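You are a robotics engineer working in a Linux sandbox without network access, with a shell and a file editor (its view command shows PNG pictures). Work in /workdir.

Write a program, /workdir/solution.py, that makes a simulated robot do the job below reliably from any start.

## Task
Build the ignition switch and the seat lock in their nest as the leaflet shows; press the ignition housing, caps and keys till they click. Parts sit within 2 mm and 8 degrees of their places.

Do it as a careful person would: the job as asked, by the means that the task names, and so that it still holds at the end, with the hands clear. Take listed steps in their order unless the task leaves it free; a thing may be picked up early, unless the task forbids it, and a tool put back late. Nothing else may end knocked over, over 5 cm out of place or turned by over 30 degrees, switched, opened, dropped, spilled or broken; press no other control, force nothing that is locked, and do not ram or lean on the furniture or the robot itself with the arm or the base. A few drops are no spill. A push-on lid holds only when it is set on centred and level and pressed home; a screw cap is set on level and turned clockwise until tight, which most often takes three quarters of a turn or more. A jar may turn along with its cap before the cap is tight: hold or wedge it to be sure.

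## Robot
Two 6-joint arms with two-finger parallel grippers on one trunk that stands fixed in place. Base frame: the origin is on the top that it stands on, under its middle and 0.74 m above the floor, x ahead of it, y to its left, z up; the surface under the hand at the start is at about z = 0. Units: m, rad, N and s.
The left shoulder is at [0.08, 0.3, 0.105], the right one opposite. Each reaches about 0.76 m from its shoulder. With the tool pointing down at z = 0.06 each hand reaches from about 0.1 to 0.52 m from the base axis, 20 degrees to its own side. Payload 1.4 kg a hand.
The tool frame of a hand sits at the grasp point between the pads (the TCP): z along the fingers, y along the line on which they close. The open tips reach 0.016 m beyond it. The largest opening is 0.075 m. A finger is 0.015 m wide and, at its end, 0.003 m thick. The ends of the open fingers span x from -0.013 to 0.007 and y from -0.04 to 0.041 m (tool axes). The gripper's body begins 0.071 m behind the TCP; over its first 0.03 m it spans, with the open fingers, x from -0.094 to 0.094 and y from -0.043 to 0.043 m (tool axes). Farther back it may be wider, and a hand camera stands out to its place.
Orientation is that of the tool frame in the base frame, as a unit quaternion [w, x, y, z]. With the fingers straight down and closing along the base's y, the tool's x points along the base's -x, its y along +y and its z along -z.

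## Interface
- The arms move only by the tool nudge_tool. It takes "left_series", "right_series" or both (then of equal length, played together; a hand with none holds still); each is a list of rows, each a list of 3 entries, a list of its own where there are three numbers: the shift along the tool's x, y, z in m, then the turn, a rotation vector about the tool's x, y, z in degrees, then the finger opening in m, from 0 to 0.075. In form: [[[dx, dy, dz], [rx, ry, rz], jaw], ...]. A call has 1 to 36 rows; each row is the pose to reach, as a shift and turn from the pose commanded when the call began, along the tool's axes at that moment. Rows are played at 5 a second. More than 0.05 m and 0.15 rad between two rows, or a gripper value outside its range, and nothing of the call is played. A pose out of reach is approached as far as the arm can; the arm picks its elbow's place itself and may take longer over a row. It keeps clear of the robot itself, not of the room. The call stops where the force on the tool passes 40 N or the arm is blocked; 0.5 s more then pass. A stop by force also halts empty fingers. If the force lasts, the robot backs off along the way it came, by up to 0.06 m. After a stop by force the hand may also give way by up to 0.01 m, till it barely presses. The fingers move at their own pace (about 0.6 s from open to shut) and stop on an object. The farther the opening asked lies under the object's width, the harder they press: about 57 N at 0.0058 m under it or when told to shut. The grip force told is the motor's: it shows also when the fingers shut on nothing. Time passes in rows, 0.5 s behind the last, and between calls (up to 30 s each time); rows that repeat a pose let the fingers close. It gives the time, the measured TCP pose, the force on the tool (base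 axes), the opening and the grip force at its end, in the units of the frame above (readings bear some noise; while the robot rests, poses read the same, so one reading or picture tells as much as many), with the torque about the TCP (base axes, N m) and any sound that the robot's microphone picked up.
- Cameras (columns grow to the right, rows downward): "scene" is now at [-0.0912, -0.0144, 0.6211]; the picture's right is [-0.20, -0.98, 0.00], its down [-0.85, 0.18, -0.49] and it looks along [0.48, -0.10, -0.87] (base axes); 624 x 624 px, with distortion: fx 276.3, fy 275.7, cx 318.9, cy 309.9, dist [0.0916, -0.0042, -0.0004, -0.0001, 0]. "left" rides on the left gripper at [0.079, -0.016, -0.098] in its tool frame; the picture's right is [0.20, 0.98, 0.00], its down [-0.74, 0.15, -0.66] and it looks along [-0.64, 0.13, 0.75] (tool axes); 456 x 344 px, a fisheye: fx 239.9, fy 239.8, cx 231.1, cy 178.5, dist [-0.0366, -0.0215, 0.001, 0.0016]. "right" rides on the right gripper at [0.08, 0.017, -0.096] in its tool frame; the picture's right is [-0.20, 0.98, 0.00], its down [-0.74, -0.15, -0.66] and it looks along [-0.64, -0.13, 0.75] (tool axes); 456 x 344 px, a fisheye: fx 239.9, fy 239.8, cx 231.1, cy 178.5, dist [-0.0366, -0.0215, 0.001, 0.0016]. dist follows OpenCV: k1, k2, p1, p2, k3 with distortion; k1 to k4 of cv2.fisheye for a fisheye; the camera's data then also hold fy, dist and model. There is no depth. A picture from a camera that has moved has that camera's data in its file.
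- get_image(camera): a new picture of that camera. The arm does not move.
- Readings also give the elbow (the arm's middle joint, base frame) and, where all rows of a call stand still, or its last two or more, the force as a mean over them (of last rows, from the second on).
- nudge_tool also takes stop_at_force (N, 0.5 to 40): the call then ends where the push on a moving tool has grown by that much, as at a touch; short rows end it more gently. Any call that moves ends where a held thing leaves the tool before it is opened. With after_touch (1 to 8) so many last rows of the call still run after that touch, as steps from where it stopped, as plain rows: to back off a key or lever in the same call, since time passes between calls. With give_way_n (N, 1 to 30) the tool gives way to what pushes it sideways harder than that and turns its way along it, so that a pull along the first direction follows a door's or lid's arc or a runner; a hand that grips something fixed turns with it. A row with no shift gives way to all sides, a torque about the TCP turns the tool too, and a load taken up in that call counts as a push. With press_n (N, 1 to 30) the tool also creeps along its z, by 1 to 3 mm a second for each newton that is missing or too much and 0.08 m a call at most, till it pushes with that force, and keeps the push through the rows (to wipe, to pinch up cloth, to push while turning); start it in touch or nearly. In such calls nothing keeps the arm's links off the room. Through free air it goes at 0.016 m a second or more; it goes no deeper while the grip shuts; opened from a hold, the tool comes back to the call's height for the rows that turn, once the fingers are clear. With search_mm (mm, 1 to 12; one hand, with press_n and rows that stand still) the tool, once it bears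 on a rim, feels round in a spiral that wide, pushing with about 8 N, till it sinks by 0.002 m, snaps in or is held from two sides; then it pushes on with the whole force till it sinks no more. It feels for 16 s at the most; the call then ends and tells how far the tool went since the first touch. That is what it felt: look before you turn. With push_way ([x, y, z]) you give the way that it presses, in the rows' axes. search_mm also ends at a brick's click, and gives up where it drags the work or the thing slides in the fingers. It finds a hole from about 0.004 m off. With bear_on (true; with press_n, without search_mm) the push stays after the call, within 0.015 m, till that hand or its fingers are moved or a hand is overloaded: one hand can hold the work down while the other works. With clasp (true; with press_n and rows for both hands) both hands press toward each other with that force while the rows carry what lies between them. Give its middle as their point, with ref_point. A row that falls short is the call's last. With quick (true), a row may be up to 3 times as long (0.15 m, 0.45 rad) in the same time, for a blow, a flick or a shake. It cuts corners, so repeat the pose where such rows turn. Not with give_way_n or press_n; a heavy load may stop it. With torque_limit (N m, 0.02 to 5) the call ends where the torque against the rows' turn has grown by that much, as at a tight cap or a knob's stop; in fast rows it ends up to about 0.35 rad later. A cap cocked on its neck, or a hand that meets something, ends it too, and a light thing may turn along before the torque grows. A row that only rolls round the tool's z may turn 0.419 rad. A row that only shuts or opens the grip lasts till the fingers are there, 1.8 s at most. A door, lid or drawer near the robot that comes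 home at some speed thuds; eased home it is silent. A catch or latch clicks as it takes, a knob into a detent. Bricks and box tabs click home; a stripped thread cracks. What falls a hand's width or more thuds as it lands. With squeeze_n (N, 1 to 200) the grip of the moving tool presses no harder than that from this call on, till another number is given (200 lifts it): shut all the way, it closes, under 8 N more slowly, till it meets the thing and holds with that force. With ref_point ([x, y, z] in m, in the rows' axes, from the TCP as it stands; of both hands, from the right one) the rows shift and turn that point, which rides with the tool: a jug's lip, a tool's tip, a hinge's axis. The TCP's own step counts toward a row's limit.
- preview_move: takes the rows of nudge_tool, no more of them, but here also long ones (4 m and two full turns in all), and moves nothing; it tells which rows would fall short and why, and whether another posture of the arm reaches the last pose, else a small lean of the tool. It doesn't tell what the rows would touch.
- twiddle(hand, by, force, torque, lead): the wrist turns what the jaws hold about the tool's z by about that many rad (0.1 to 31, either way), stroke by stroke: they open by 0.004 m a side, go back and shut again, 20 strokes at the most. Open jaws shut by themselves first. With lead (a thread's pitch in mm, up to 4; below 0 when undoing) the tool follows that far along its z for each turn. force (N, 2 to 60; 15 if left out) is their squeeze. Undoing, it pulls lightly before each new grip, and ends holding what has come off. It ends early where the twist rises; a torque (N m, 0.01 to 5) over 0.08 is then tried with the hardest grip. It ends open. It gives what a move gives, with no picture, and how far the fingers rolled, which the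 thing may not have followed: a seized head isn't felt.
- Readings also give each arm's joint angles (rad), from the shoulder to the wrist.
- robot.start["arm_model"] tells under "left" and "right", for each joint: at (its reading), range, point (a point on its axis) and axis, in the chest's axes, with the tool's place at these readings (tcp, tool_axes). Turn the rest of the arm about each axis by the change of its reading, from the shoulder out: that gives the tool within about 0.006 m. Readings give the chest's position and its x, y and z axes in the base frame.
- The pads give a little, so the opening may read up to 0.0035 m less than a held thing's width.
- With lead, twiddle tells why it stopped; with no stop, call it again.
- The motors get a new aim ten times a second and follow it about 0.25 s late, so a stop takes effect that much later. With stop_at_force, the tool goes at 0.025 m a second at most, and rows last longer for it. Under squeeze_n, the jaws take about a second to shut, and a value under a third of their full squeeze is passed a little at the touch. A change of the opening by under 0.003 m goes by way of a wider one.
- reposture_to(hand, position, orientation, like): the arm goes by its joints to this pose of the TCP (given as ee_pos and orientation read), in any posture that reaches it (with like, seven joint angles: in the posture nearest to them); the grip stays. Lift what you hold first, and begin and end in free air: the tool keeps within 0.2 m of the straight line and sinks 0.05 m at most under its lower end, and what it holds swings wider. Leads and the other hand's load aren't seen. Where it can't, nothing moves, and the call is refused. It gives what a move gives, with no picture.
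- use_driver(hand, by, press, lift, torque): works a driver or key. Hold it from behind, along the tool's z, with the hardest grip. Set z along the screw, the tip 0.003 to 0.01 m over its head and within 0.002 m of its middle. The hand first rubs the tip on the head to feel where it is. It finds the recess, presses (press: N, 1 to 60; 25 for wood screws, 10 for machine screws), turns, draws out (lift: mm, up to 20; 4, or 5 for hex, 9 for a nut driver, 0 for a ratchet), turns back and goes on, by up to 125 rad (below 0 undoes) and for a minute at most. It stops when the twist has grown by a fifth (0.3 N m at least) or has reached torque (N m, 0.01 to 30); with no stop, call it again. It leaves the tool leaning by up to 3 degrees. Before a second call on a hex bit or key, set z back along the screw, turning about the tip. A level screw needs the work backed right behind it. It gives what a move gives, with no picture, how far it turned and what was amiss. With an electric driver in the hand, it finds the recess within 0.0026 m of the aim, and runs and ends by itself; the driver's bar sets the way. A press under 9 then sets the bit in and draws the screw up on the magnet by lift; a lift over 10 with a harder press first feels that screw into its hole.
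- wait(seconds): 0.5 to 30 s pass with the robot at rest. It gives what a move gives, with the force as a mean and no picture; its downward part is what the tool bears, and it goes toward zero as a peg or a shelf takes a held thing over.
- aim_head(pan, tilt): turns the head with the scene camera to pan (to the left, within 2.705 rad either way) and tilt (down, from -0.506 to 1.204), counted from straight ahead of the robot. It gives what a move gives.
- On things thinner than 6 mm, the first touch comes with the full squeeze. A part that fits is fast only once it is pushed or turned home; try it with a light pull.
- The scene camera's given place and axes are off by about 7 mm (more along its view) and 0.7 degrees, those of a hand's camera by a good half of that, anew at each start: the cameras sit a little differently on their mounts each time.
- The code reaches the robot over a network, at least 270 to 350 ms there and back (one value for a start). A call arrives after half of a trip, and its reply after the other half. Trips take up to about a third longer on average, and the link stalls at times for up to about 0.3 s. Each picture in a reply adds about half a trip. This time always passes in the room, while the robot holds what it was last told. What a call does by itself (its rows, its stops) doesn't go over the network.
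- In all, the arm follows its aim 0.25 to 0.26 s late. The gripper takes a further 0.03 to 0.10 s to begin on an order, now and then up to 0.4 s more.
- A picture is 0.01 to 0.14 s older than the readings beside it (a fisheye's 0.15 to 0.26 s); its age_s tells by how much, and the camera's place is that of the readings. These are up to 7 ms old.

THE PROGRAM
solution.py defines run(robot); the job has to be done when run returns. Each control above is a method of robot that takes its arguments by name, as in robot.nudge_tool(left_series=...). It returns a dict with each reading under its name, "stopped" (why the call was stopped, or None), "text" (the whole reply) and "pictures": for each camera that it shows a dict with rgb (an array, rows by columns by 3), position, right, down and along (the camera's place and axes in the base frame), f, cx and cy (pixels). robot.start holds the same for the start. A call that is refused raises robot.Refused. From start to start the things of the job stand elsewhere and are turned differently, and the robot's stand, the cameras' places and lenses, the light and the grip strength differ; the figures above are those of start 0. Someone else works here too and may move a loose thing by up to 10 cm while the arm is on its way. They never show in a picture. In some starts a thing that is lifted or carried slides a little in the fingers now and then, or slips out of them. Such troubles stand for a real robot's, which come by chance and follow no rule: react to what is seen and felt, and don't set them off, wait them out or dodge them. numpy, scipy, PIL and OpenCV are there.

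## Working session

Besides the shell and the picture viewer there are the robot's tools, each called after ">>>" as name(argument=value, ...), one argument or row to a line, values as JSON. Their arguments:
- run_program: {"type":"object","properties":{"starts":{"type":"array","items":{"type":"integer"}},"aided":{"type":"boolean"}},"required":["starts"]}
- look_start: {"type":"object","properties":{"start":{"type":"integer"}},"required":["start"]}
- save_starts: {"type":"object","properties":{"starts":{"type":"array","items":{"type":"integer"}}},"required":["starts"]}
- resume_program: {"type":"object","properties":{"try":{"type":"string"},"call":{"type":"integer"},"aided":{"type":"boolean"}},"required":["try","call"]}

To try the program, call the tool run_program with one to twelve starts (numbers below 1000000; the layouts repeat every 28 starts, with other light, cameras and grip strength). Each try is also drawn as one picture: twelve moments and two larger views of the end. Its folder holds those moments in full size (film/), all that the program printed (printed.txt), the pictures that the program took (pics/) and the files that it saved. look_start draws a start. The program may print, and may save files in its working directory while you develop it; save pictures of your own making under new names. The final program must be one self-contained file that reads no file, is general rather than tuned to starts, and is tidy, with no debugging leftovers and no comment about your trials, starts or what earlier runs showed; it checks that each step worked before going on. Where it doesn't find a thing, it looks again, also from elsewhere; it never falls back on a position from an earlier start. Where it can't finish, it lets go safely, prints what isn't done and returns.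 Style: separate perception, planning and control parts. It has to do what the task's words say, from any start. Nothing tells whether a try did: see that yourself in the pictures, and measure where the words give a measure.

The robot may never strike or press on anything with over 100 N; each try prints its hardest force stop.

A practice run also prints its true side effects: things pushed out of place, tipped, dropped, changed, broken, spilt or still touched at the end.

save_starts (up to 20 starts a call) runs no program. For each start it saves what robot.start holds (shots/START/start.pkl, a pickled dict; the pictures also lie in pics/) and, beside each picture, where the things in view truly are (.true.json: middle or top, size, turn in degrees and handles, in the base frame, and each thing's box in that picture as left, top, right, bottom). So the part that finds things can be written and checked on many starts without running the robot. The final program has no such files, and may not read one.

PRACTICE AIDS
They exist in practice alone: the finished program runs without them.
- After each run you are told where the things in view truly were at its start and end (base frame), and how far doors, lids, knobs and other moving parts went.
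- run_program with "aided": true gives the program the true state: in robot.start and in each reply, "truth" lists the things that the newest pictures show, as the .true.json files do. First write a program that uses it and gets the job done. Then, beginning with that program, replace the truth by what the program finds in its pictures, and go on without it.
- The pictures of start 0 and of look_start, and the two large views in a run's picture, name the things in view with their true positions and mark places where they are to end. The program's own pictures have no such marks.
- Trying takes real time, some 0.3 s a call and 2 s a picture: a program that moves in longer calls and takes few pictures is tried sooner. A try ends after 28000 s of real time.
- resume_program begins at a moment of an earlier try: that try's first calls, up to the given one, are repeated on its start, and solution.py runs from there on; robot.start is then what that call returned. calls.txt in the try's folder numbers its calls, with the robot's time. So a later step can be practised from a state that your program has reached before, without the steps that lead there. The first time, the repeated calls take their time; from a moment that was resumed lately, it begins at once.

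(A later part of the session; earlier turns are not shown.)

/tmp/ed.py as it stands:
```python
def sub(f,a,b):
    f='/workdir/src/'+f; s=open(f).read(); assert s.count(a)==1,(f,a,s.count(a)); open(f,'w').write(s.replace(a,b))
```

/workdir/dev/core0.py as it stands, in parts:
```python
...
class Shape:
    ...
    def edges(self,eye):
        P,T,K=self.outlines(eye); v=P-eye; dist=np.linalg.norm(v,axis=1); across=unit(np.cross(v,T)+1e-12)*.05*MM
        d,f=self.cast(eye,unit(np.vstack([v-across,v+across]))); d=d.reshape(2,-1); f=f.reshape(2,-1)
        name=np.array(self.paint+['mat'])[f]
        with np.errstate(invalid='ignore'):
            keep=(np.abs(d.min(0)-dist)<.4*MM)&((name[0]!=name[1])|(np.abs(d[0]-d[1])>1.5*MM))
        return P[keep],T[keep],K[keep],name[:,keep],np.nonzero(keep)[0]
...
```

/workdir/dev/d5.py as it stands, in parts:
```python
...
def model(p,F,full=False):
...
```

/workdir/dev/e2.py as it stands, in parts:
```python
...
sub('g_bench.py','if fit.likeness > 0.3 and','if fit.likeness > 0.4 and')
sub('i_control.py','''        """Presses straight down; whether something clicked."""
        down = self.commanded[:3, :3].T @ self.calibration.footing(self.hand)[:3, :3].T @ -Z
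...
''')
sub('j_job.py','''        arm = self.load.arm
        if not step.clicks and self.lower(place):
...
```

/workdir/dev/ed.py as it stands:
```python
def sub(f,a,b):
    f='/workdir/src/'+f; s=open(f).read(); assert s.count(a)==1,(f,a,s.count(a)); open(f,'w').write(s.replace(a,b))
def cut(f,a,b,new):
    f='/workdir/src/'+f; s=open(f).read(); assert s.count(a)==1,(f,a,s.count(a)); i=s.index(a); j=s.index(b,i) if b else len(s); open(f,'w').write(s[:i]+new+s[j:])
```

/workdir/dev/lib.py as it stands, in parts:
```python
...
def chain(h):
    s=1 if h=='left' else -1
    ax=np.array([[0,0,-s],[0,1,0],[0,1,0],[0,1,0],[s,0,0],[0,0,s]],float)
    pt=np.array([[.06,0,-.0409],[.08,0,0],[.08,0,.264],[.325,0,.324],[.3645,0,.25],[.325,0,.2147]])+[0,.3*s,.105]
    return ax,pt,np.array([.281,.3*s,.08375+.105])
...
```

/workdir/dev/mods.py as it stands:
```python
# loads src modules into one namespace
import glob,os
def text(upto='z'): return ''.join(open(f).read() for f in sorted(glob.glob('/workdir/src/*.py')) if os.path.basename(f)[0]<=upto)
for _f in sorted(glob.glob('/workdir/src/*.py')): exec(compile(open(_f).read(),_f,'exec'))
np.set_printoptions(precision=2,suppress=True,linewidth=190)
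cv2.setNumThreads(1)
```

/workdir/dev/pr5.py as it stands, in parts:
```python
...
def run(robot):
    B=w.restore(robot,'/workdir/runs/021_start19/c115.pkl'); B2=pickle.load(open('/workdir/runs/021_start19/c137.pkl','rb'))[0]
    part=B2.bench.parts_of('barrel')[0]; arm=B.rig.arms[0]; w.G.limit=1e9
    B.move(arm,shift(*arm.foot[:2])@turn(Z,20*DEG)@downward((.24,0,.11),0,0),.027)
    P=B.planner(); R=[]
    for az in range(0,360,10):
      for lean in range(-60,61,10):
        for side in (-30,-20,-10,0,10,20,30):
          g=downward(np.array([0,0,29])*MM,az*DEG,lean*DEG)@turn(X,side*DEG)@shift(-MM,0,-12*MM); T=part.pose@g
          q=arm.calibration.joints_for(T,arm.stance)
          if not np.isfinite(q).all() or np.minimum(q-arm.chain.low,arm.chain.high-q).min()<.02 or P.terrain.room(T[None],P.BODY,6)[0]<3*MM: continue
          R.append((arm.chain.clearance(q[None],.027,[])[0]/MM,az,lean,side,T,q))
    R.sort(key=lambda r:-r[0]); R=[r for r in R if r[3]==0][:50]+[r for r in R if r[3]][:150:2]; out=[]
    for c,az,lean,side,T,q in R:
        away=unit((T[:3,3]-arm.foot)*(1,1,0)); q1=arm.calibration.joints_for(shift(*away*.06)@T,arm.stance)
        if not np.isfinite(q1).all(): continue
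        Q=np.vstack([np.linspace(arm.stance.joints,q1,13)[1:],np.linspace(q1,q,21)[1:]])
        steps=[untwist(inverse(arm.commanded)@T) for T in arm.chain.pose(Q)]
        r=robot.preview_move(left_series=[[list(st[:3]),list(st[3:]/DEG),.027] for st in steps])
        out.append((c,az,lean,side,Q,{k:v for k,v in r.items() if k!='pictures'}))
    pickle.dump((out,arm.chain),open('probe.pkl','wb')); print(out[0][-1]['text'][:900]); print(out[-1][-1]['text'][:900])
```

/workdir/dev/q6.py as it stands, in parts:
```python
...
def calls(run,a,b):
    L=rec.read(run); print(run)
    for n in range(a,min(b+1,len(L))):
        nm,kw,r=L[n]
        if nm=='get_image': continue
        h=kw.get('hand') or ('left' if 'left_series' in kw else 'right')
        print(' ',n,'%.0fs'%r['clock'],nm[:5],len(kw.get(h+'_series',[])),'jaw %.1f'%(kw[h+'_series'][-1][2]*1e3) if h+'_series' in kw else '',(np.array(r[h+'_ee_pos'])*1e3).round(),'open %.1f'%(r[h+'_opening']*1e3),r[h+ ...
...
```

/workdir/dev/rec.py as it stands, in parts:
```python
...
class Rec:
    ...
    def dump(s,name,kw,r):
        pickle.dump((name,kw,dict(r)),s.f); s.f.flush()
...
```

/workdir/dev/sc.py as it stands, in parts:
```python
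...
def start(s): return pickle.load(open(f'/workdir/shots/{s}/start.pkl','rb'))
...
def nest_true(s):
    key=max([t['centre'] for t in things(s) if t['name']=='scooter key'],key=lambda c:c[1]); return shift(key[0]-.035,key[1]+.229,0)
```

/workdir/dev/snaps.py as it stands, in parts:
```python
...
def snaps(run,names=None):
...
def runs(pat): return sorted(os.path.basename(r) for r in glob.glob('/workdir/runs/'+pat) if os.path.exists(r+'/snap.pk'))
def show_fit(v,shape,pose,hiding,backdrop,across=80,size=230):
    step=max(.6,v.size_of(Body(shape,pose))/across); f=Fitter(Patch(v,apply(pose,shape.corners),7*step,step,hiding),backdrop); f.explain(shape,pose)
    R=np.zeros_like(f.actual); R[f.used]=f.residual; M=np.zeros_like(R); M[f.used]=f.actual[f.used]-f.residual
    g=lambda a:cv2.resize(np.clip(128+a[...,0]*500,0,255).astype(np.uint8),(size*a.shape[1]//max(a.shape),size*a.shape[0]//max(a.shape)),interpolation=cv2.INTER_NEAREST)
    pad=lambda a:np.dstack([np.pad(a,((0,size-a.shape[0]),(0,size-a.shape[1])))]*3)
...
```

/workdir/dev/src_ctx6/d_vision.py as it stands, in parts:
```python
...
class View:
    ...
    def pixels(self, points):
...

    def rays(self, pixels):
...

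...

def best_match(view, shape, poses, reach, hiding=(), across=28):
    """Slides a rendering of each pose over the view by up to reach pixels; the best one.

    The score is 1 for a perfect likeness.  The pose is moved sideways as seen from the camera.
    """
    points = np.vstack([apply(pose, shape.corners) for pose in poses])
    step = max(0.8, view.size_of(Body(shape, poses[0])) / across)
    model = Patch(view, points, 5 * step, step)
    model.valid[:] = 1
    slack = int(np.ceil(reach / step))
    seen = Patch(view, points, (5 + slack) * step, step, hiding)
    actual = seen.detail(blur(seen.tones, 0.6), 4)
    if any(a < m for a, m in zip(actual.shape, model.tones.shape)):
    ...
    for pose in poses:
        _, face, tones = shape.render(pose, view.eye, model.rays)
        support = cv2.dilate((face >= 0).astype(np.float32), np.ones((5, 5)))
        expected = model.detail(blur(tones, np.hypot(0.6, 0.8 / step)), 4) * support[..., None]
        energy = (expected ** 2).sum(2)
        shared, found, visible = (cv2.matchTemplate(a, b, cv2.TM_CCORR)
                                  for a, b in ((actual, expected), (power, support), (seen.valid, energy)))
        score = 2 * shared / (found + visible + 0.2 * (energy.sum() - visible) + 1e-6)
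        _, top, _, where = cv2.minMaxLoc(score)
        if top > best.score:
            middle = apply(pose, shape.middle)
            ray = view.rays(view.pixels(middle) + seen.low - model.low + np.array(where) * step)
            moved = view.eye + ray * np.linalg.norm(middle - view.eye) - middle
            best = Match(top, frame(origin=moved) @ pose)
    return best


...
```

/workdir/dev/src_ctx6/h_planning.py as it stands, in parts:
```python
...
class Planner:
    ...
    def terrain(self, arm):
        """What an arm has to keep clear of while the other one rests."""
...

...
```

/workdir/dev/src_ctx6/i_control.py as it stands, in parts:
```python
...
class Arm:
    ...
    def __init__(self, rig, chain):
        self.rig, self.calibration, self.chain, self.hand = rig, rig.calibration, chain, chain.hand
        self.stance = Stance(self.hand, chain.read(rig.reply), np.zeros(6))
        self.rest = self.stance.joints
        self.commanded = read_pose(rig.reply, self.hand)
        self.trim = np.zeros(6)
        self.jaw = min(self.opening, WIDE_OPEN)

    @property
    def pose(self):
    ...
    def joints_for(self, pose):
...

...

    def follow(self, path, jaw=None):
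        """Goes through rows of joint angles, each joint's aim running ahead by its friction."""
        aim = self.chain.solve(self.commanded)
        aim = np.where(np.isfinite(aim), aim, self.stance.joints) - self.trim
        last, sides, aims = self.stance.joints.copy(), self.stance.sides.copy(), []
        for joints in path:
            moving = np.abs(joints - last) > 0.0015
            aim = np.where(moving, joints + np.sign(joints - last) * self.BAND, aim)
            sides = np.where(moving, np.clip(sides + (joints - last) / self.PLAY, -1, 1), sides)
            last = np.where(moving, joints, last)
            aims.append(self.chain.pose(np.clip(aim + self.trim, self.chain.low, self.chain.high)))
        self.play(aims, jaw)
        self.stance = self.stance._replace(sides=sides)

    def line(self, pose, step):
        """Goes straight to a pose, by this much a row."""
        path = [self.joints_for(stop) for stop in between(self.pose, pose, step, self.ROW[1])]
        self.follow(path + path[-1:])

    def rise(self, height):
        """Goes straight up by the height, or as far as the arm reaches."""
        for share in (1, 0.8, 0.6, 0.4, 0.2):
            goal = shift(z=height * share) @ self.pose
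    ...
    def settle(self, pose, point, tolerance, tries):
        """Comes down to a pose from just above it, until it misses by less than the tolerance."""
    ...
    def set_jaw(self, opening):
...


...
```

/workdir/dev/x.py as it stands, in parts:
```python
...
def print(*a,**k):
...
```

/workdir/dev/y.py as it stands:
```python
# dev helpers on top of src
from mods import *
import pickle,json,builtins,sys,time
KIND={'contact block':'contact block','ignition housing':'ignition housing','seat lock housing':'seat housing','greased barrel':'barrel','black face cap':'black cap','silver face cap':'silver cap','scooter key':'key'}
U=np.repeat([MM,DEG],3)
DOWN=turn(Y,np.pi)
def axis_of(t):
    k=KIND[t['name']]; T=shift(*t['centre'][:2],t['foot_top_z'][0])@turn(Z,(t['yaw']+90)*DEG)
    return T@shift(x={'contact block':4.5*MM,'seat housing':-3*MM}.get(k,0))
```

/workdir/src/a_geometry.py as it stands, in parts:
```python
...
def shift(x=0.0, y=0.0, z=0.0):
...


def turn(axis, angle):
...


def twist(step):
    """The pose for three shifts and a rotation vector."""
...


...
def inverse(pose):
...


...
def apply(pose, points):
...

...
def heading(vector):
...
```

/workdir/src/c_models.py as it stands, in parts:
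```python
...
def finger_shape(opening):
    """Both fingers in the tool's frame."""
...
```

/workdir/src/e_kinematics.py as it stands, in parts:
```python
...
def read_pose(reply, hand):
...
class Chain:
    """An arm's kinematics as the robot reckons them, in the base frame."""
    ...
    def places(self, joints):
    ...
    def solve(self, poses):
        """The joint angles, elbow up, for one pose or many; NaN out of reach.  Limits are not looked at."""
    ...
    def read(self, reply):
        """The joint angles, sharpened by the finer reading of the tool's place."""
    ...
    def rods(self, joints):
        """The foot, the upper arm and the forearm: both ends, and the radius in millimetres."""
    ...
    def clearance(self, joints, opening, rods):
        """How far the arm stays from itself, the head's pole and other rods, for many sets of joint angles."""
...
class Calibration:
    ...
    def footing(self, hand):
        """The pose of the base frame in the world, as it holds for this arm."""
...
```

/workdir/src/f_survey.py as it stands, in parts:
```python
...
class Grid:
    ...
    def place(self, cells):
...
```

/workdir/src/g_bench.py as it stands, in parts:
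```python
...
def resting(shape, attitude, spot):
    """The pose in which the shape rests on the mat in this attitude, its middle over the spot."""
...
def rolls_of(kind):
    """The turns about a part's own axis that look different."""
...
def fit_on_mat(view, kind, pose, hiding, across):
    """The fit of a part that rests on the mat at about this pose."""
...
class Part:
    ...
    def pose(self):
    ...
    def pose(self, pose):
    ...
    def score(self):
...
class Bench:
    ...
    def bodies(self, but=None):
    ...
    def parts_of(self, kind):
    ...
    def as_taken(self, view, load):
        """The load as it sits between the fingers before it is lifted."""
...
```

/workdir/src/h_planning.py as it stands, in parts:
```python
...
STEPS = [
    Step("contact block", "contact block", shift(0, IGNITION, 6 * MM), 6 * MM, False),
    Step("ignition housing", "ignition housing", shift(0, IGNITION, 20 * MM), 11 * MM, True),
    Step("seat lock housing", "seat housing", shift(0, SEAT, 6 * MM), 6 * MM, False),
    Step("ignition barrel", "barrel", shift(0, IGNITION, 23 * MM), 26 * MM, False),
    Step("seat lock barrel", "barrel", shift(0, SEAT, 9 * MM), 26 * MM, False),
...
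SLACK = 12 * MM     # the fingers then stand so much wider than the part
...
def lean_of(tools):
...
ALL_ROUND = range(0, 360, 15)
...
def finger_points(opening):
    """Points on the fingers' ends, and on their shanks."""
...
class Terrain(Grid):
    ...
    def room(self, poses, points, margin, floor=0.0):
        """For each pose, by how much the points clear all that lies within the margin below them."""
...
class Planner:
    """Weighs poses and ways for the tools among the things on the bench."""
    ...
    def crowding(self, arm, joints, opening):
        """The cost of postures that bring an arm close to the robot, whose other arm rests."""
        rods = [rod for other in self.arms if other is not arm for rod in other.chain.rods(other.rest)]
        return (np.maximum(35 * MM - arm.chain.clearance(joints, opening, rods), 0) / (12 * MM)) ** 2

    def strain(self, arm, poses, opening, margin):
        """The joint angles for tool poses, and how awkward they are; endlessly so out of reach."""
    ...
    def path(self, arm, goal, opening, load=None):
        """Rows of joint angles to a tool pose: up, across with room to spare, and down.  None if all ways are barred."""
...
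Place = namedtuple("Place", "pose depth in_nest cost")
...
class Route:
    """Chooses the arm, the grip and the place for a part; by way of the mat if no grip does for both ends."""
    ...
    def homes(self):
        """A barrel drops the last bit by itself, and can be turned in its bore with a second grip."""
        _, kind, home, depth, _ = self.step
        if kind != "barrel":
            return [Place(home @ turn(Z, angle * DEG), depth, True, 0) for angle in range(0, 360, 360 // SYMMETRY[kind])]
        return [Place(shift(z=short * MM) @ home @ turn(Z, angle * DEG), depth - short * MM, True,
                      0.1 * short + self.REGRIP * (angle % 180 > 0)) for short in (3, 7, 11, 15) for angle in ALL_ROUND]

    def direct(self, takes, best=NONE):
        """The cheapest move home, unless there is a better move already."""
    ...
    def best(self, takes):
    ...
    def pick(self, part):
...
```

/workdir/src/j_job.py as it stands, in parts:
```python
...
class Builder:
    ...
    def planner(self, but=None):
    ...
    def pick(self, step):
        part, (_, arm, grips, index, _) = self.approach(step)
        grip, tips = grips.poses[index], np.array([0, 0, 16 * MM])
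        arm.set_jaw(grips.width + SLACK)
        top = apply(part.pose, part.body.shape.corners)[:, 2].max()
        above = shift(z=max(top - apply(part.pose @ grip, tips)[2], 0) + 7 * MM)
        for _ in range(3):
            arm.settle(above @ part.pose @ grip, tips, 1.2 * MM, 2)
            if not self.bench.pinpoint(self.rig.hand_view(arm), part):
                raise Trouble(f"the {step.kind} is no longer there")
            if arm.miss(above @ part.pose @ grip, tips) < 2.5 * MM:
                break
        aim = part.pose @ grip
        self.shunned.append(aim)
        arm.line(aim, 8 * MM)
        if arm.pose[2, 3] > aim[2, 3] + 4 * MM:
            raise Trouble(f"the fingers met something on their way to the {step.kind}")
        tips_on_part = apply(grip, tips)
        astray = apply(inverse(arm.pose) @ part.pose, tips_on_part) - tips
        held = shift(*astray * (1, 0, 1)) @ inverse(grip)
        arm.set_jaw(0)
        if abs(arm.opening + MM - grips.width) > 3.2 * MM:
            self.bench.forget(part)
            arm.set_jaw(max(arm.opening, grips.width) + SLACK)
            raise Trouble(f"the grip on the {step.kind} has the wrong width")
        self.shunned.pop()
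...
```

```bash
cd /workdir/dev; cat > g5.py <<'E'
from snaps import *
import w
B,nest,n=pickle.load(open('/workdir/runs/021_start1010/c24.pkl','rb'))
for name,b,v,args in snaps('021_start1010',['as_taken','examine']):
    if name=='as_taken' and v.n==72:
        B.bench=b; arm=B.rig.arms[0]; arm.calibration=B.rig.arms[1].calibration=b.calibration; arm.stance=v.stance
        load=b.as_taken(v,args[0]._replace(arm=arm)); B.load=load; R=Route(B.planner(),STEPS[0])
        takes=[(arm, Grips(load.width, inverse(load.held)[None], np.zeros(1)))]
        m=R.direct(takes); print(m.cost,[(p.kind,(p.spot/MM).round()) for p in b.parts])
        T=STEPS[0].home@inverse(load.held); print(R.planner.strain(arm,T[None],.05,.015),R.planner.strain(arm,(shift(z=.02)@T)[None],.05,.015))
        tips,sh=finger_points(load.width+SLACK); tips=np.vstack([tips,finger_points(load.width)[0]])
        print([R.planner.terrain.room(T[None],p,mg)/MM for p,mg in ((tips,2),(sh,6),(Planner.BODY,12))],load.held.round(4))
    if name=='examine' and v.n in(31,184) and args[0][0]<-.24:
        for kind in ('barrel',):
            sh=SHAPES[kind]; pixel=np.linalg.norm(v.eye-(*args[0],0))/v.focal[0]; hid=v.fingers+b.bodies()
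            m=best_match(v,sh,[resting(sh,np.eye(4),args[0])],25*MM/pixel,hid); f=fit_on_mat(v,kind,m.pose,hid,(30,60)); print(v.n,m.score,m.pose[:3,3]/MM,f.pose[:3,3]/MM,f.likeness,f.visible,[t[1][:3,3]/MM for t in v.truth if t[0]==kind])
            ims,_=show_fit(v,sh,f.pose,hid,()); cv2.imwrite('/tmp/a%d.png'%v.n,np.hstack(ims)[...,::-1])
cv2.imwrite('/tmp/a.png',np.vstack([cv2.imread('/tmp/a%d.png'%n) for n in (31,184)]))
E
python g5.py
```

```text
31 0.5035808086395264 [-267.0103  182.4542   23.7882] [-298.5562  183.7329    1.4538] 0.5837039676588028 0.9990900818926297 [array([-234.,  179.,    0.]), array([141.,  52.,   0.])]
HOOK as_taken AttributeError("'NoneType' object has no attribute 'truth'")
HOOK as_taken AttributeError("type object 'G' has no attribute 'step'")
inf [('key', array([  35., -272.])), ('key', array([  35., -230.])), ('barrel', array([144.,  52.])), ('silver cap', array([ 24., 154.])), ('ignition housing', array([-81., 131.])), ('contact block', array([-245.,  178.])), ('seat housing', array([ 161., -116.])), ('black cap', array([  32., -109.]))]
(array([[ 1.0424,  0.4185,  1.7037,  1.0373,  1.5834, -0.5191]]), array([0.0404])) (array([[ 1.0414,  0.3981,  1.6506,  1.1108,  1.5834, -0.5201]]), array([0.0406]))
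[array([-2.756]), array([20.2371]), array([66.6367])] [[ 0.0114  0.9999 -0.0014  0.0022]
 [ 0.9999 -0.0114  0.0036  0.0049]
 [ 0.0036 -0.0014 -1.      0.0194]
 [ 0.      0.      0.      1.    ]]
184 0.44998598098754883 [-267.3149  183.4218   24.2129] [-299.0437  184.8168    2.2013] 0.553693692238229 0.9990982867448152 [array([-234.,  179.,    0.]), array([ 0., 32., 23.])]
```

View /tmp/a.png

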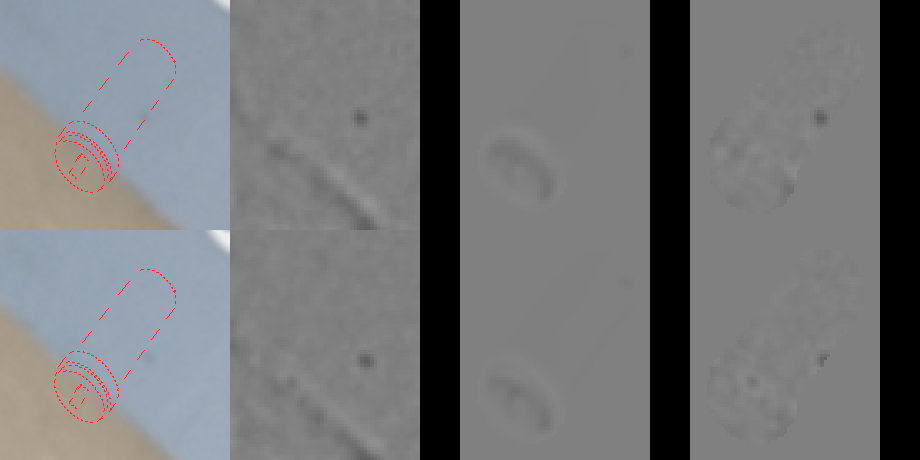

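```bash
cd /workdir/dev; cat > g6.py <<'E'
from snaps import *
B,nest,n=pickle.load(open('/workdir/runs/021_start1010/c252.pkl','rb'))
L=rec.read('021_start1010'); a,o=B.rig.arms; print(B.bench.edges+(.248,-.002))
for n in (244,247,248):
    r=L[n][2]; q=a.chain.read(r); print(n,q.round(2),[(p/MM).round().tolist() for p in a.chain.places(q)[1:4]],a.chain.clearance(q[None],.075,o.chain.rods(o.chain.read(r)))/MM,o.chain.read(r).round(2),r['text'][:260].replace('\n','|') if n==247 else '')
cmd=read_pose(L[244][2],'left')
for row in L[247][1]['left_series'][4:14]:
    T=cmd@twist(np.append(row[0],np.array(row[1])*DEG)); q=a.chain.solve(T); print(q.round(2),(T[:3,3]/MM).round(),(a.chain.clearance(q[None],.075,o.chain.rods(o.rest))/MM).round(),(a.chain.places(q)[2]/MM).round())
import glob
for f in glob.glob('/workdir/runs/*/calls.txt'):
    pass
E
python g6.py; grep -h -o "the [a-z]* [a-z ]* leant on something[^']*" ../runs/*/dbg.txt | sort | uniq -c; grep -l "leant on" ../runs/*/dbg.txt ../runs/*/printed.txt ../runs/*/calls.txt
```

```text
[[-0.102  -0.612 ]
 [ 0.7055  0.598 ]]
244 [-0.85 -0.07  1.93  1.34  1.61  0.04] [[73.0, 315.0, 105.0], [61.0, 301.0, 368.0], [227.0, 491.0, 355.0]] [55.6173] [-0.84 -0.11  1.94  1.35  1.59  0.01] 
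247 [-1.17 -0.19  1.93  1.49  1.61  0.09] [[68.0, 318.0, 105.0], [48.0, 272.0, 364.0], [146.0, 504.0, 383.0]] [43.3449] [-0.86 -0.1   1.96  1.34  1.6  -0.01] clock: 732.9|left_ee_pos: [0.1179, 0.4457, 0.1469]|left_orientation: [-0.048, -0.589, 0.807, -0.005]|left_force: [-0.7, -0.2, -0.6]|left_wrist_torque: [0.0, 0.0, 0.0]|left_opening: 0.0752|left_grasp_force: 0.1|left_joint angles: [-1.173, -0.192, 0.0, 1.93, 1.4
248 [-1.99 -0.44  2.3   1.45  1.59  0.23] [[52.0, 318.0, 105.0], [98.0, 215.0, 344.0], [-5.0, 445.0, 331.0]] [11.0992] [-0.86 -0.1   1.96  1.34  1.6  -0.  ] 
[-1.06 -0.14  1.88  1.47  1.6   0.07] [143. 452. 148.] [50.] [ 51. 284. 366.]
[-1.16 -0.17  1.93  1.47  1.6   0.09] [124. 450. 144.] [46.] [ 50. 276. 365.]
[-1.26 -0.2   1.97  1.47  1.6   0.1 ] [106. 445. 139.] [41.] [ 50. 268. 364.]
[-1.36 -0.23  2.02  1.47  1.6   0.11] [ 90. 439. 135.] [37.] [ 52. 259. 362.]
[-1.46 -0.27  2.06  1.46  1.6   0.13] [ 75. 430. 130.] [33.] [ 55. 251. 360.]
[-1.57 -0.3   2.11  1.46  1.6   0.14] [ 63. 421. 125.] [28.] [ 60. 243. 358.]
[-1.67 -0.33  2.15  1.46  1.59  0.15] [ 53. 410. 119.] [24.] [ 66. 236. 355.]
[-1.77 -0.36  2.2   1.45  1.59  0.17] [ 44. 399. 114.] [19.] [ 74. 229. 352.]
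[-1.87 -0.39  2.24  1.45  1.59  0.18] [ 38. 387. 108.] [15.] [ 83. 224. 350.]
[-1.97 -0.42  2.29  1.45  1.59  0.19] [ 34. 375. 102.] [12.] [ 93. 220. 346.]
      2 the left forearm leant on something, up to 22 N
      1 the left forearm leant on something, up to 27 N
      1 the right forearm leant on something, up to 12 N
      1 the right forearm leant on something, up to 7 N
../runs/015_start0/dbg.txt
../runs/021_start1010/dbg.txt
```

View /workdir/runs/021_start1010/film.png

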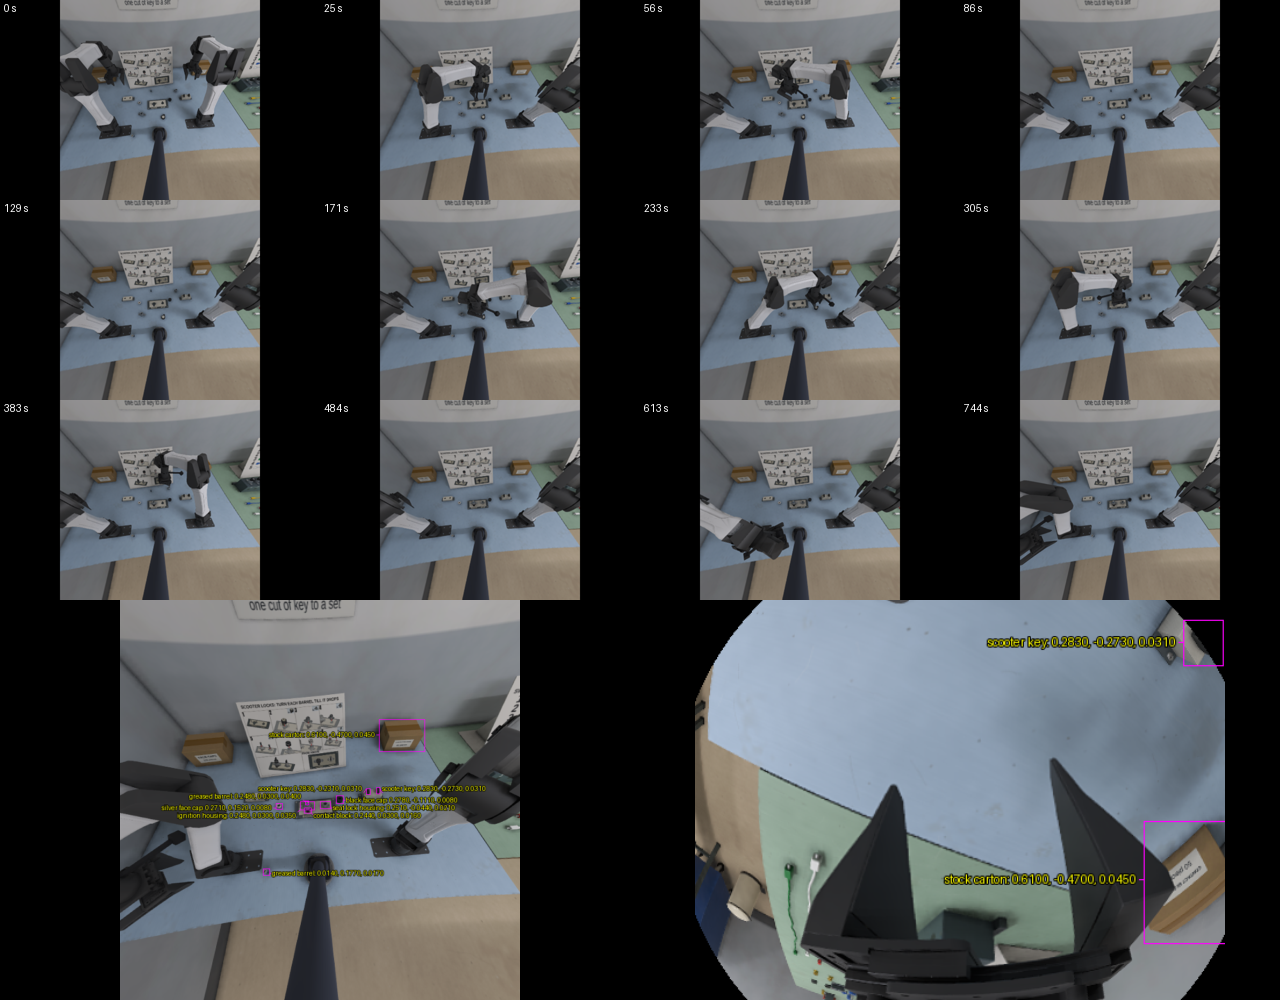

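```bash
cd /workdir/dev; cat > g7.py <<'E'
from snaps import *
import re,sc
for run in ('015_start0','021_start1010'):
    L=rec.read(run); s=int(run.split('start')[1]); st=sc.start(s%28); N=sc.nest_true(s%28)[:3,3]
    for n,(nm,kw,r) in enumerate(L):
        for k in r:
            if 'leant' in k:
                h='left' if 'left' in k else 'right'; c=Chain(st,h); q=c.read(r)
                print(run,n,k,q.round(2),[((p-N)/MM).round().astype(int).tolist() for p in c.places(q)[2:]],((c.pose(q)[:3,3]-N)/MM).round())
E
python g7.py; grep -n 'blocked' ../runs/018_start1009/printed.txt | head; grep -n -i 'block\|lean' ../runs/018_start1009/calls.txt | head -5; head -3 ../runs/018_start1009/calls.txt | cut -c1-200; ls ../runs/018_start1009 | head
```

```text
015_start0 283 the left forearm leant on something, up to 27 N [1.58 0.75 0.68 1.46 1.74 0.7 ] [[-240, 202, 298], [-242, -32, 393], [-242, -89, 332], [-236, -60, 288]] [-241.  -61.  150.]
015_start0 327 the left forearm leant on something, up to 22 N [1.66 0.75 0.98 1.1  1.67 0.41] [[-255, 202, 298], [-277, -48, 318], [-282, -108, 259], [-276, -82, 214]] [-281.  -83.   76.]
015_start0 376 the right forearm leant on something, up to 12 N [1.84 0.78 0.77 1.49 1.85 1.05] [[-293, 0, 293], [-359, 235, 357], [-371, 280, 288], [-352, 248, 250]] [-350.  241.  112.]
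015_start0 377 the right forearm leant on something, up to 7 N [-0.28  0.1   1.92  1.18  1.55  1.5 ] [[-194, -211, 368], [43, -279, 316], [77, -289, 240], [38, -277, 207]] [  41. -230.   77.]
021_start1010 247 the left forearm leant on something, up to 22 N [-1.17 -0.19  1.93  1.49  1.61  0.09] [[-200, 274, 364], [-102, 506, 383], [-89, 536, 305], [-107, 498, 274]] [-130.  448.  147.]
4:seat lock barrel: stopped in row 24 (left hand): the arm was blocked; the commanded pose is now the measured one; trying again
5:seat lock barrel: stopped in row 3 (left hand): the arm was blocked; the commanded pose is now the measured one; trying again
6:seat lock barrel: stopped in row 4 (left hand): the arm was blocked; the commanded pose is now the measured one; trying again
1 6.5 s nudge_tool
2 9.5 s nudge_tool
3 9.8 s get_image
calls.txt
film
film.png
pics
printed.txt
solution.py
```

```bash
cd /workdir/dev; cp -r ../src src_ctx7; cat > e1.py <<'E'
from ed import *
sub('h_planning.py','''        """The cost of postures that bring an arm close to the robot, whose other arm rests."""
        rods = [rod for other in self.arms if other is not arm for rod in other.chain.rods(other.rest)]
        return (np.maximum(35 * MM - arm.chain.clearance(joints, opening, rods), 0) / (12 * MM)) ** 2
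''','''        """The cost of postures that bring an arm close to the robot, to the bench's sides, or to where it was stopped."""
        rods = [rod for other in self.arms if other is not arm for rod in other.chain.rods(other.rest)]
        sideways = apply(arm.calibration.footing(arm.hand), np.array(arm.chain.places(joints)[2:5]))[..., 1]
        right, left = self.bench.edges[:, 1]
        gap = np.minimum(arm.chain.clearance(joints, opening, rods),
                         np.minimum(left - sideways, sideways - right).min(0) - 75 * MM)
        cost = sum((np.maximum(least * MM - gap, 0) / (scale * MM)) ** 2 for least, scale in ((35, 12), (8, 2)))
        return cost + sum(3 * np.exp(-((joints - stop) ** 2).sum(-1) / 0.04) for stop in arm.stops)
''')
sub('h_planning.py','''        """A barrel drops the last bit by itself, and can be turned in its bore with a second grip."""
        _, kind, home, depth, _ = self.step
        if kind != "barrel":
            return [Place(home @ turn(Z, angle * DEG), depth, True, 0) for angle in range(0, 360, 360 // SYMMETRY[kind])]
        return [Place(shift(z=short * MM) @ home @ turn(Z, angle * DEG), depth - short * MM, True,
                      0.1 * short + self.REGRIP * (angle % 180 > 0)) for short in (3, 7, 11, 15) for angle in ALL_ROUND]
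''','''        """What does not click may drop the last bit by itself; a barrel can be turned in its bore with a second grip."""
        _, kind, home, depth, clicks = self.step
        period = 360 // SYMMETRY[kind]
        shorts, angles = ((3, 7, 11, 15), ALL_ROUND) if kind == "barrel" else ((0, 2, 4), range(0, 360, period))
        return [Place(shift(z=short * MM) @ home @ turn(Z, angle * DEG), depth - short * MM, True,
                      short * (0.1 if kind == "barrel" else 0.8) + self.REGRIP * (angle % period > 0))
                for short in shorts[:1 if clicks else None] for angle in angles]
''')
sub('i_control.py','''        self.jaw = min(self.opening, WIDE_OPEN)
''','''        self.jaw = min(self.opening, WIDE_OPEN)
        self.trail, self.stops = [], []     # joint angles that it has gone through, and at which it was stopped
''')
sub('i_control.py','''    def follow(self, path, jaw=None):
        """Goes through rows of joint angles, each joint's aim running ahead by its friction."""
''','''    def drive(self, path, jaw=None):
        """Goes through rows of joint angles, each joint's aim running ahead by its friction."""
''')
sub('i_control.py','''    def line(self, pose, step):''','''    def follow(self, path, jaw=None):
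        """Goes through rows of joint angles; where it is stopped, it goes a little way back as it came."""
        self.trail.append(self.stance.joints)
        try:
            self.drive(path, jaw)
            self.trail += path
        except Trouble:
            self.stops.append(self.stance.joints)
            self.trail += path[:np.linalg.norm(np.array(path) - self.stance.joints, axis=1).argmin()]
            self.retrace()
            raise

    def retrace(self):
        back, here = [], self.stance.joints
        while self.trail and all(np.abs(joints - here).max() < 0.15 for joints in back):
            joints = self.trail.pop()
            if self.chain.pose(joints)[2, 3] > min(self.chain.pose(here)[2, 3], 0.08) - 3 * MM:
                back.append(joints)
        if back and np.abs(back[-1] - here).max() < 0.6:
            self.drive(back)

    def line(self, pose, step):''')
sub('j_job.py','''        arm.set_jaw(grips.width + SLACK)
        top =''','''        self.shunned.append(part.pose @ grip)
        arm.set_jaw(grips.width + SLACK)
        top =''')
sub('j_job.py','''        self.shunned.append(aim)
        arm.line(aim, 8 * MM)
''','''        arm.line(aim, 8 * MM)
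        if arm.pose[2, 3] < aim[2, 3] - 2 * MM:
            arm.settle(aim, tips, 1.2 * MM, 2)
''')
E
python e1.py; cat > g8.py <<'E'
from snaps import *
def fix(B):
    for a in B.rig.arms: a.__dict__.setdefault('trail',[]); a.__dict__.setdefault('stops',[])
    return B
B=fix(pickle.load(open('/workdir/runs/021_start19/c115.pkl','rb'))[0]); B2=pickle.load(open('/workdir/runs/021_start19/c137.pkl','rb'))[0]
part=B2.bench.parts_of('barrel')[0]; t0=time.time()
R=Route(B.planner(),STEPS[4]); takes=R.takes(part.pose)
for arm,g in takes:
    for k in np.argsort(g.costs)[:6]:
        T=part.pose@g.poses[k]; print(arm.hand,g.costs[k].round(1),(lean_of(T)/DEG).round(),(heading(T[:,1])/DEG).round(),[arm.chain.clearance(arm.calibration.joints_for((shift(z=h)@T)[None],arm.stance),.027,[])[0].round(3) for h in (0,.02,.045)])
m=R.pick(part); print(m.cost,m.arm and (lean_of(part.pose@m.grips.poses[m.index])/DEG,m.place.in_nest,m.place.cost),time.time()-t0)
E
python g8.py
```

```text
left 13.7 -40.0 147.0 [np.float64(0.006), np.float64(0.007), np.float64(0.003)]
left inf 10.0 -18.0 [np.float64(-0.052), np.float64(-0.049), np.float64(-0.031)]
left inf 20.0 -18.0 [np.float64(-0.047), np.float64(-0.037), np.float64(-0.023)]
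left inf 30.0 -18.0 [np.float64(-0.038), np.float64(-0.025), np.float64(-0.015)]
left inf 40.0 -18.0 [np.float64(-0.025), np.float64(-0.015), np.float64(-0.007)]
left inf 50.0 -18.0 [np.float64(-0.01), np.float64(-0.005), np.float64(-0.001)]
right inf -50.0 12.0 [np.float64(0.11), np.float64(0.113), np.float64(0.117)]
right inf -40.0 12.0 [np.float64(0.112), np.float64(0.115), np.float64(0.119)]
right inf -30.0 12.0 [np.float64(0.114), np.float64(0.117), np.float64(0.12)]
right inf -20.0 12.0 [np.float64(nan), np.float64(nan), np.float64(nan)]
right inf -10.0 12.0 [np.float64(nan), np.float64(nan), np.float64(nan)]
right inf -0.0 12.0 [np.float64(nan), np.float64(nan), np.float64(nan)]
19.98991181158867 (np.float64(-40.03493026287712), True, 4.7) 1.4440102577209473
```

```bash
cd /workdir/dev; cat >> g8.py <<'E'
P=B.planner(); arm=B.rig.arms[0]; g=takes[0][1]
for k,p in enumerate(g.poses):
    T=part.pose@p
    if lean_of(T)<-25*DEG:
        Q=[arm.calibration.joints_for((shift(z=h)@T)[None],arm.stance) for h in (0,.02,.045)]; c=[round(arm.chain.clearance(q,.027,[])[0]/MM) if np.isfinite(q).all() else -99 for q in Q]
        if c[0]>0 and np.minimum(Q[0]-arm.chain.low,arm.chain.high-Q[0]).min()>0: print((lean_of(T)/DEG).round(),(heading(T[:,1])/DEG).round(),c,[np.minimum(q-arm.chain.low,arm.chain.high-q).min().round(2) for q in Q],[(P.terrain.room(T[None],P.BODY,m)/MM).round() for m in (2,6,12,24)])
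E
python g8.py | tail -n +14; grep -n 'gripper' -A8 ../src/c_models.py | head -24
```

```text
-50.0 117.0 [4, 2, 2] [np.float64(0.19), np.float64(0.11), np.float64(0.01)] [array([9.]), array([9.]), array([9.]), array([9.])]
-50.0 132.0 [8, 6, 7] [np.float64(0.19), np.float64(0.11), np.float64(0.01)] [array([9.]), array([9.]), array([9.]), array([9.])]
-50.0 147.0 [11, 7, 3] [np.float64(0.2), np.float64(0.12), np.float64(0.01)] [array([9.]), array([9.]), array([9.]), array([9.])]
-40.0 147.0 [6, 7, 3] [np.float64(0.25), np.float64(0.17), np.float64(0.06)] [array([31.]), array([31.]), array([31.]), array([31.])]
-40.0 162.0 [1, -3, -8] [np.float64(0.27), np.float64(0.18), np.float64(0.07)] [array([31.]), array([31.]), array([31.]), array([31.])]
-30.0 162.0 [1, -3, -7] [np.float64(0.31), np.float64(0.22), np.float64(0.1)] [array([53.]), array([53.]), array([53.]), array([53.])]
98:    "gripper": Shape([block(FINGER, -101, -71, 47, 65, x=-47), block(FINGER, -125, -71, 50, 43, x=50),
99-                      block(FINGER, -250, -101, 45, 45, x=-44)]),
100-}
```

```bash
cd /workdir/dev; cat > g9.py <<'E'
from snaps import *
out=[]
for run in runs('0*'):
    try:
      for name,b,v,args in snaps(run,['examine']):
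        spot=args[0]; T=[t for t in v.truth if np.linalg.norm(t[3][:2]-spot)<.045 and t[3][2]<.02]
        T=min(T,key=lambda t:np.linalg.norm(t[3][:2]-spot)) if T else None
        hid=v.fingers+[Body(SHAPES[n],p) for n,(s,p) in b.fixtures.items()]+[Body(SHAPES[st.kind],x.pose) for st,x in zip(STEPS,b.built)]+[p.body for p in b.parts]
        if T and any(np.linalg.norm(p.spot-T[3][:2])<.012 for p in b.parts): T=None
        out.append((run,v.n,bool(v.truth),spot,T,v,hid,dict(b.stock),set(b.dropped)))
    except Exception as e: print(run,repr(e))
print(len(out),sum(o[2] for o in out),sum(o[4] is not None for o in out))
D=[]
for run,n,ok,spot,T,v,*_ in out:
    if T:
        pixel=np.linalg.norm(v.eye-(*spot,0))/v.focal[0]; c=apply(T[1],SHAPES[T[0]].middle) if T[2]<10 else T[3]
        D.append((np.linalg.norm(v.pixels(c)-v.pixels(np.array([*spot,c[2]])))*pixel/MM,np.linalg.norm(c[:2]-spot)/MM))
D=np.array(D); print(np.percentile(D,[50,75,90,95,99,100],axis=0).round().T)
for o in out:
    o[5].rgb=o[5].rgb.astype(np.uint8); o[5].valid=o[5].valid.astype(np.uint8)
    o[5].fingers=None
names={id(s):n for n,s in SHAPES.items()}
pickle.dump([(*o[:6],[(names[id(x.shape)],x.pose) for x in o[6] if id(x.shape) in names],*o[7:]) for o in out if o[2]],open('/tmp/exam.pkl','wb'))
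print(out[0][5].__dict__.keys())
E
python g9.py; ls -la /tmp/exam.pkl; sed -n 1,60p ../src/d_vision.py | grep -n 'rgb\|valid\|mat'
```

```text
797 797 490
[[ 3.  8. 13. 16. 21. 27.]
 [ 3.  8. 14. 17. 25. 43.]]
dict_keys(['pose', 'focal', 'centre', 'rgb', 'valid', 'lens', 'fingers', 'robot', 'mat', 'tones', 'n', 'stance', 'opening', 'tool', 'run', 'truth'])
-rw-r--r-- 1 agent agent 1556195642 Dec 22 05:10 /tmp/exam.pkl
14:    """One picture: its lens, its camera's pose, and its colours as tones against the mat."""
16:    GLARE = 1.8         # highlights are cut off at this multiple of the mat's colour
24:        self.rgb = np.asarray(picture["rgb"], np.float32)
25:        self.valid = np.ones(self.rgb.shape[:2], np.float32)
29:            self.valid[self.rgb.max(2) < 3] = 0
30:            self.valid[self.HAND_ROWS:] = 0
36:        self.mat = self._mat_colour()
37:        light = np.minimum(self.rgb / self.mat, self.GLARE) ** 2
40:    def _mat_colour(self):
41:        colours = self.rgb[::4, ::4][self.valid[::4, ::4] > 0]
```

```bash
cd /workdir/dev; rm /tmp/exam.pkl; sed -n 22,48p ../src/d_vision.py; python - <<'E'
s=open('g9.py').read()
s=s.replace("out.append((run,v.n,bool(v.truth),spot,T,v,hid,dict(b.stock),set(b.dropped)))","v.tones=None; v.rgb=v.rgb.astype(np.uint8); v.valid=v.valid.astype(np.uint8); out.append((run,v.n,bool(v.truth),spot,T,v,hid,dict(b.stock),set(b.dropped)))")
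s=s.replace("    o[5].rgb=o[5].rgb.astype(np.uint8); o[5].valid=o[5].valid.astype(np.uint8)\n","")
s=s.replace("pickle.dump([(*o[:6],[(names[id(x.shape)],x.pose) for x in o[6] if id(x.shape) in names],*o[7:]) for o in out if o[2]],open('/tmp/exam.pkl','wb'))","f=open('/tmp/exam.pkl','wb')\nfor o in out: pickle.dump((*o[:6],[(names[id(x.shape)],x.pose) for x in o[6] if id(x.shape) in names],*o[7:]),f)")
open('g9.py','w').write(s)
E
python g9.py | head -1; ls -la /tmp/exam.pkl
```

```text
        self.focal = np.array([picture["f"], picture["fy"]])
        self.centre = np.array([picture["cx"], picture["cy"]])
        self.rgb = np.asarray(picture["rgb"], np.float32)
        self.valid = np.ones(self.rgb.shape[:2], np.float32)
        k, angle = picture["dist"], np.linspace(0, 1.15, 600)
        if picture["model"] == "fisheye":
            radius = angle * np.polyval([k[3], k[2], k[1], k[0], 1], angle ** 2)
            self.valid[self.rgb.max(2) < 3] = 0
            self.valid[self.HAND_ROWS:] = 0
        else:
            angle = angle[angle < 1.0]
            radius = np.tan(angle) * np.polyval([k[4], k[1], k[0], 1], np.tan(angle) ** 2)
        self.lens = angle, radius
        self.fingers, self.robot = [], []
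        self.mat = self._mat_colour()
        light = np.minimum(self.rgb / self.mat, self.GLARE) ** 2
        self.tones = np.dstack([(light.mean(2) - 1) / 2, light[..., 0] - light[..., 2]]).astype(np.float32)

    def _mat_colour(self):
        colours = self.rgb[::4, ::4][self.valid[::4, ::4] > 0]
        blueness = (colours[:, 2] - colours[:, 0]) / (colours.sum(1) + 60)
        return np.median(colours[blueness > np.percentile(blueness, 95) - 0.03], axis=0)

    @property
    def eye(self):
        return self.pose[:3, 3]

797 797 490
-rw-r--r-- 1 agent agent 556203327 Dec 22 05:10 /tmp/exam.pkl
```

```bash
cd /workdir/dev; cat > e2.py <<'E'
from ed import *
sub('d_vision.py','''def best_match(view, shape, poses, reach, hiding=(), across=28):
    """Slides a rendering of each pose over the view by up to reach pixels; the best one.

    The score is 1 for a perfect likeness.  The pose is moved sideways as seen from the camera.
''','''def best_match(view, shape, poses, reach, hiding=(), across=28, toll=0.0):
    """Slides a rendering of each pose over the view by up to reach pixels, which costs the toll; the best one.

    The score is 1 for a perfect likeness.  The pose is moved sideways as seen from the camera.
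''')
sub('d_vision.py','''        _, top, _, where = cv2.minMaxLoc(score)
        if top > best.score:
            middle = apply(pose, shape.middle)
            ray = view.rays(view.pixels(middle) + seen.low - model.low + np.array(where) * step)
''','''        moves = seen.low - model.low + np.dstack(np.indices(score.shape)[::-1]) * step
        _, top, _, where = cv2.minMaxLoc(score - toll * (moves ** 2).sum(2) / reach ** 2)
        if top > best.score:
            middle = apply(pose, shape.middle)
            ray = view.rays(view.pixels(middle) + moves[where[::-1]])
''')
E
python e2.py; cat > g10.py <<'E'
from snaps import *
import mods
def samples():
    with open('/tmp/exam.pkl','rb') as f:
        while True:
            try: run,n,ok,spot,T,v,hid,stock,dropped=pickle.load(f)
            except EOFError: return
            v.rgb=v.rgb.astype(np.float32); v.valid=v.valid.astype(np.float32); light=np.minimum(v.rgb/v.mat,v.GLARE)**2
            v.tones=np.dstack([(light.mean(2)-1)/2,light[...,0]-light[...,2]]).astype(np.float32); v.fingers=[Body(finger_shape(v.opening),v.tool)]
            yield run,n,spot,T,v,v.fingers+[Body(SHAPES[k],p) for k,p in hid],stock,dropped
if __name__=='__main__':
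  res={t:[] for t in (0,.15,.3,.5)}
  for run,n,spot,T,v,hid,stock,dropped in samples():
    if not T or T[2]>10 or T[0]=='key': continue
    sh=SHAPES[T[0]]; pixel=np.linalg.norm(v.eye-(*spot,0))/v.focal[0]; row=[]
    for t in res:
        m=best_match(v,sh,[resting(sh,a,spot) for a in rolls_of(T[0])],25*MM/pixel,hid,toll=t)
        e=np.linalg.norm(v.pixels(apply(m.pose,sh.middle))-v.pixels(apply(T[1],sh.middle)))*pixel/MM; res[t].append(e>8); row.append('%.2f/%.0f'%(m.score,e))
    if any(r[-1] for r in res.values()): print(run,n,T[0],'d %.0f'%(np.linalg.norm(T[3][:2]-spot)/MM),*row)
  print({t:sum(r) for t,r in res.items()},len(res[0]))
E
python g10.py
```

```text
012_start0 45 ignition housing d 24 0.42/5 0.25/5 0.12/21 0.12/21
012_start0 64 contact block d 8 0.95/2 0.94/8 0.94/8 0.94/8
012_start0 88 contact block d 3 0.96/9 0.95/4 0.95/4 0.94/4
012_start0 93 contact block d 8 0.94/10 0.94/10 0.94/10 0.94/10
012_start0 95 contact block d 9 0.93/1 0.92/9 0.92/9 0.92/9
012_start4 29 contact block d 14 0.87/8 0.85/7 0.83/7 0.82/7
012_start4 60 contact block d 8 0.95/1 0.94/1 0.93/11 0.92/11
012_start4 63 contact block d 2 0.95/9 0.95/2 0.94/2 0.94/2
012_start4 70 contact block d 7 0.93/9 0.93/9 0.93/9 0.93/9
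014_start0 36 contact block d 17 0.92/1 0.89/8 0.87/8 0.85/8
014_start0 46 ignition housing d 24 0.31/2 0.22/2 0.13/2 0.06/15
014_start12 43 ignition housing d 12 0.14/23 0.11/13 0.09/13 0.07/13
014_start12 47 ignition housing d 26 0.39/6 0.23/6 0.11/19 0.11/19
014_start14 27 seat housing d 13 0.57/8 0.50/5 0.48/5 0.44/5
014_start14 37 barrel d 4 0.83/9 0.79/9 0.75/9 0.69/9
014_start16 34 seat housing d 26 0.44/2 0.29/2 0.13/2 0.07/20
014_start19 31 contact block d 15 0.90/4 0.87/4 0.85/9 0.84/10
014_start27 38 seat housing d 18 0.57/9 0.55/9 0.53/9 0.50/9
015_start0 36 contact block d 17 0.91/9 0.89/9 0.87/8 0.85/8
015_start0 46 ignition housing d 24 0.32/4 0.21/4 0.09/4 0.03/9
015_start12 43 ignition housing d 12 0.22/31 0.14/12 0.13/12 0.11/12
015_start12 47 ignition housing d 26 0.37/5 0.21/5 0.10/19 0.10/19
015_start14 27 seat housing d 13 0.56/8 0.49/8 0.46/5 0.43/5
015_start16 34 seat housing d 26 0.40/2 0.24/2 0.10/19 0.08/19
015_start16 60 contact block d 1 0.94/10 0.94/2 0.93/2 0.93/2
015_start19 31 contact block d 15 0.90/3 0.87/3 0.85/10 0.84/10
015_start21 43 contact block d 15 0.93/9 0.91/9 0.90/9 0.89/9
015_start27 40 seat housing d 18 0.61/5 0.57/10 0.55/10 0.53/10
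017_start21 32 ignition housing d 22 0.41/4 0.28/2 0.22/21 0.21/21
019_start1010 31 contact block d 14 0.87/0 0.86/9 0.86/9 0.85/9
021_start1010 31 barrel d 14 0.50/45 0.27/3 0.22/3 0.16/3
021_start1010 184 barrel d 14 0.45/46 0.30/1 0.27/1 0.23/1
{0: np.int64(16), 0.15: np.int64(14), 0.3: np.int64(21), 0.5: np.int64(24)} 419
```

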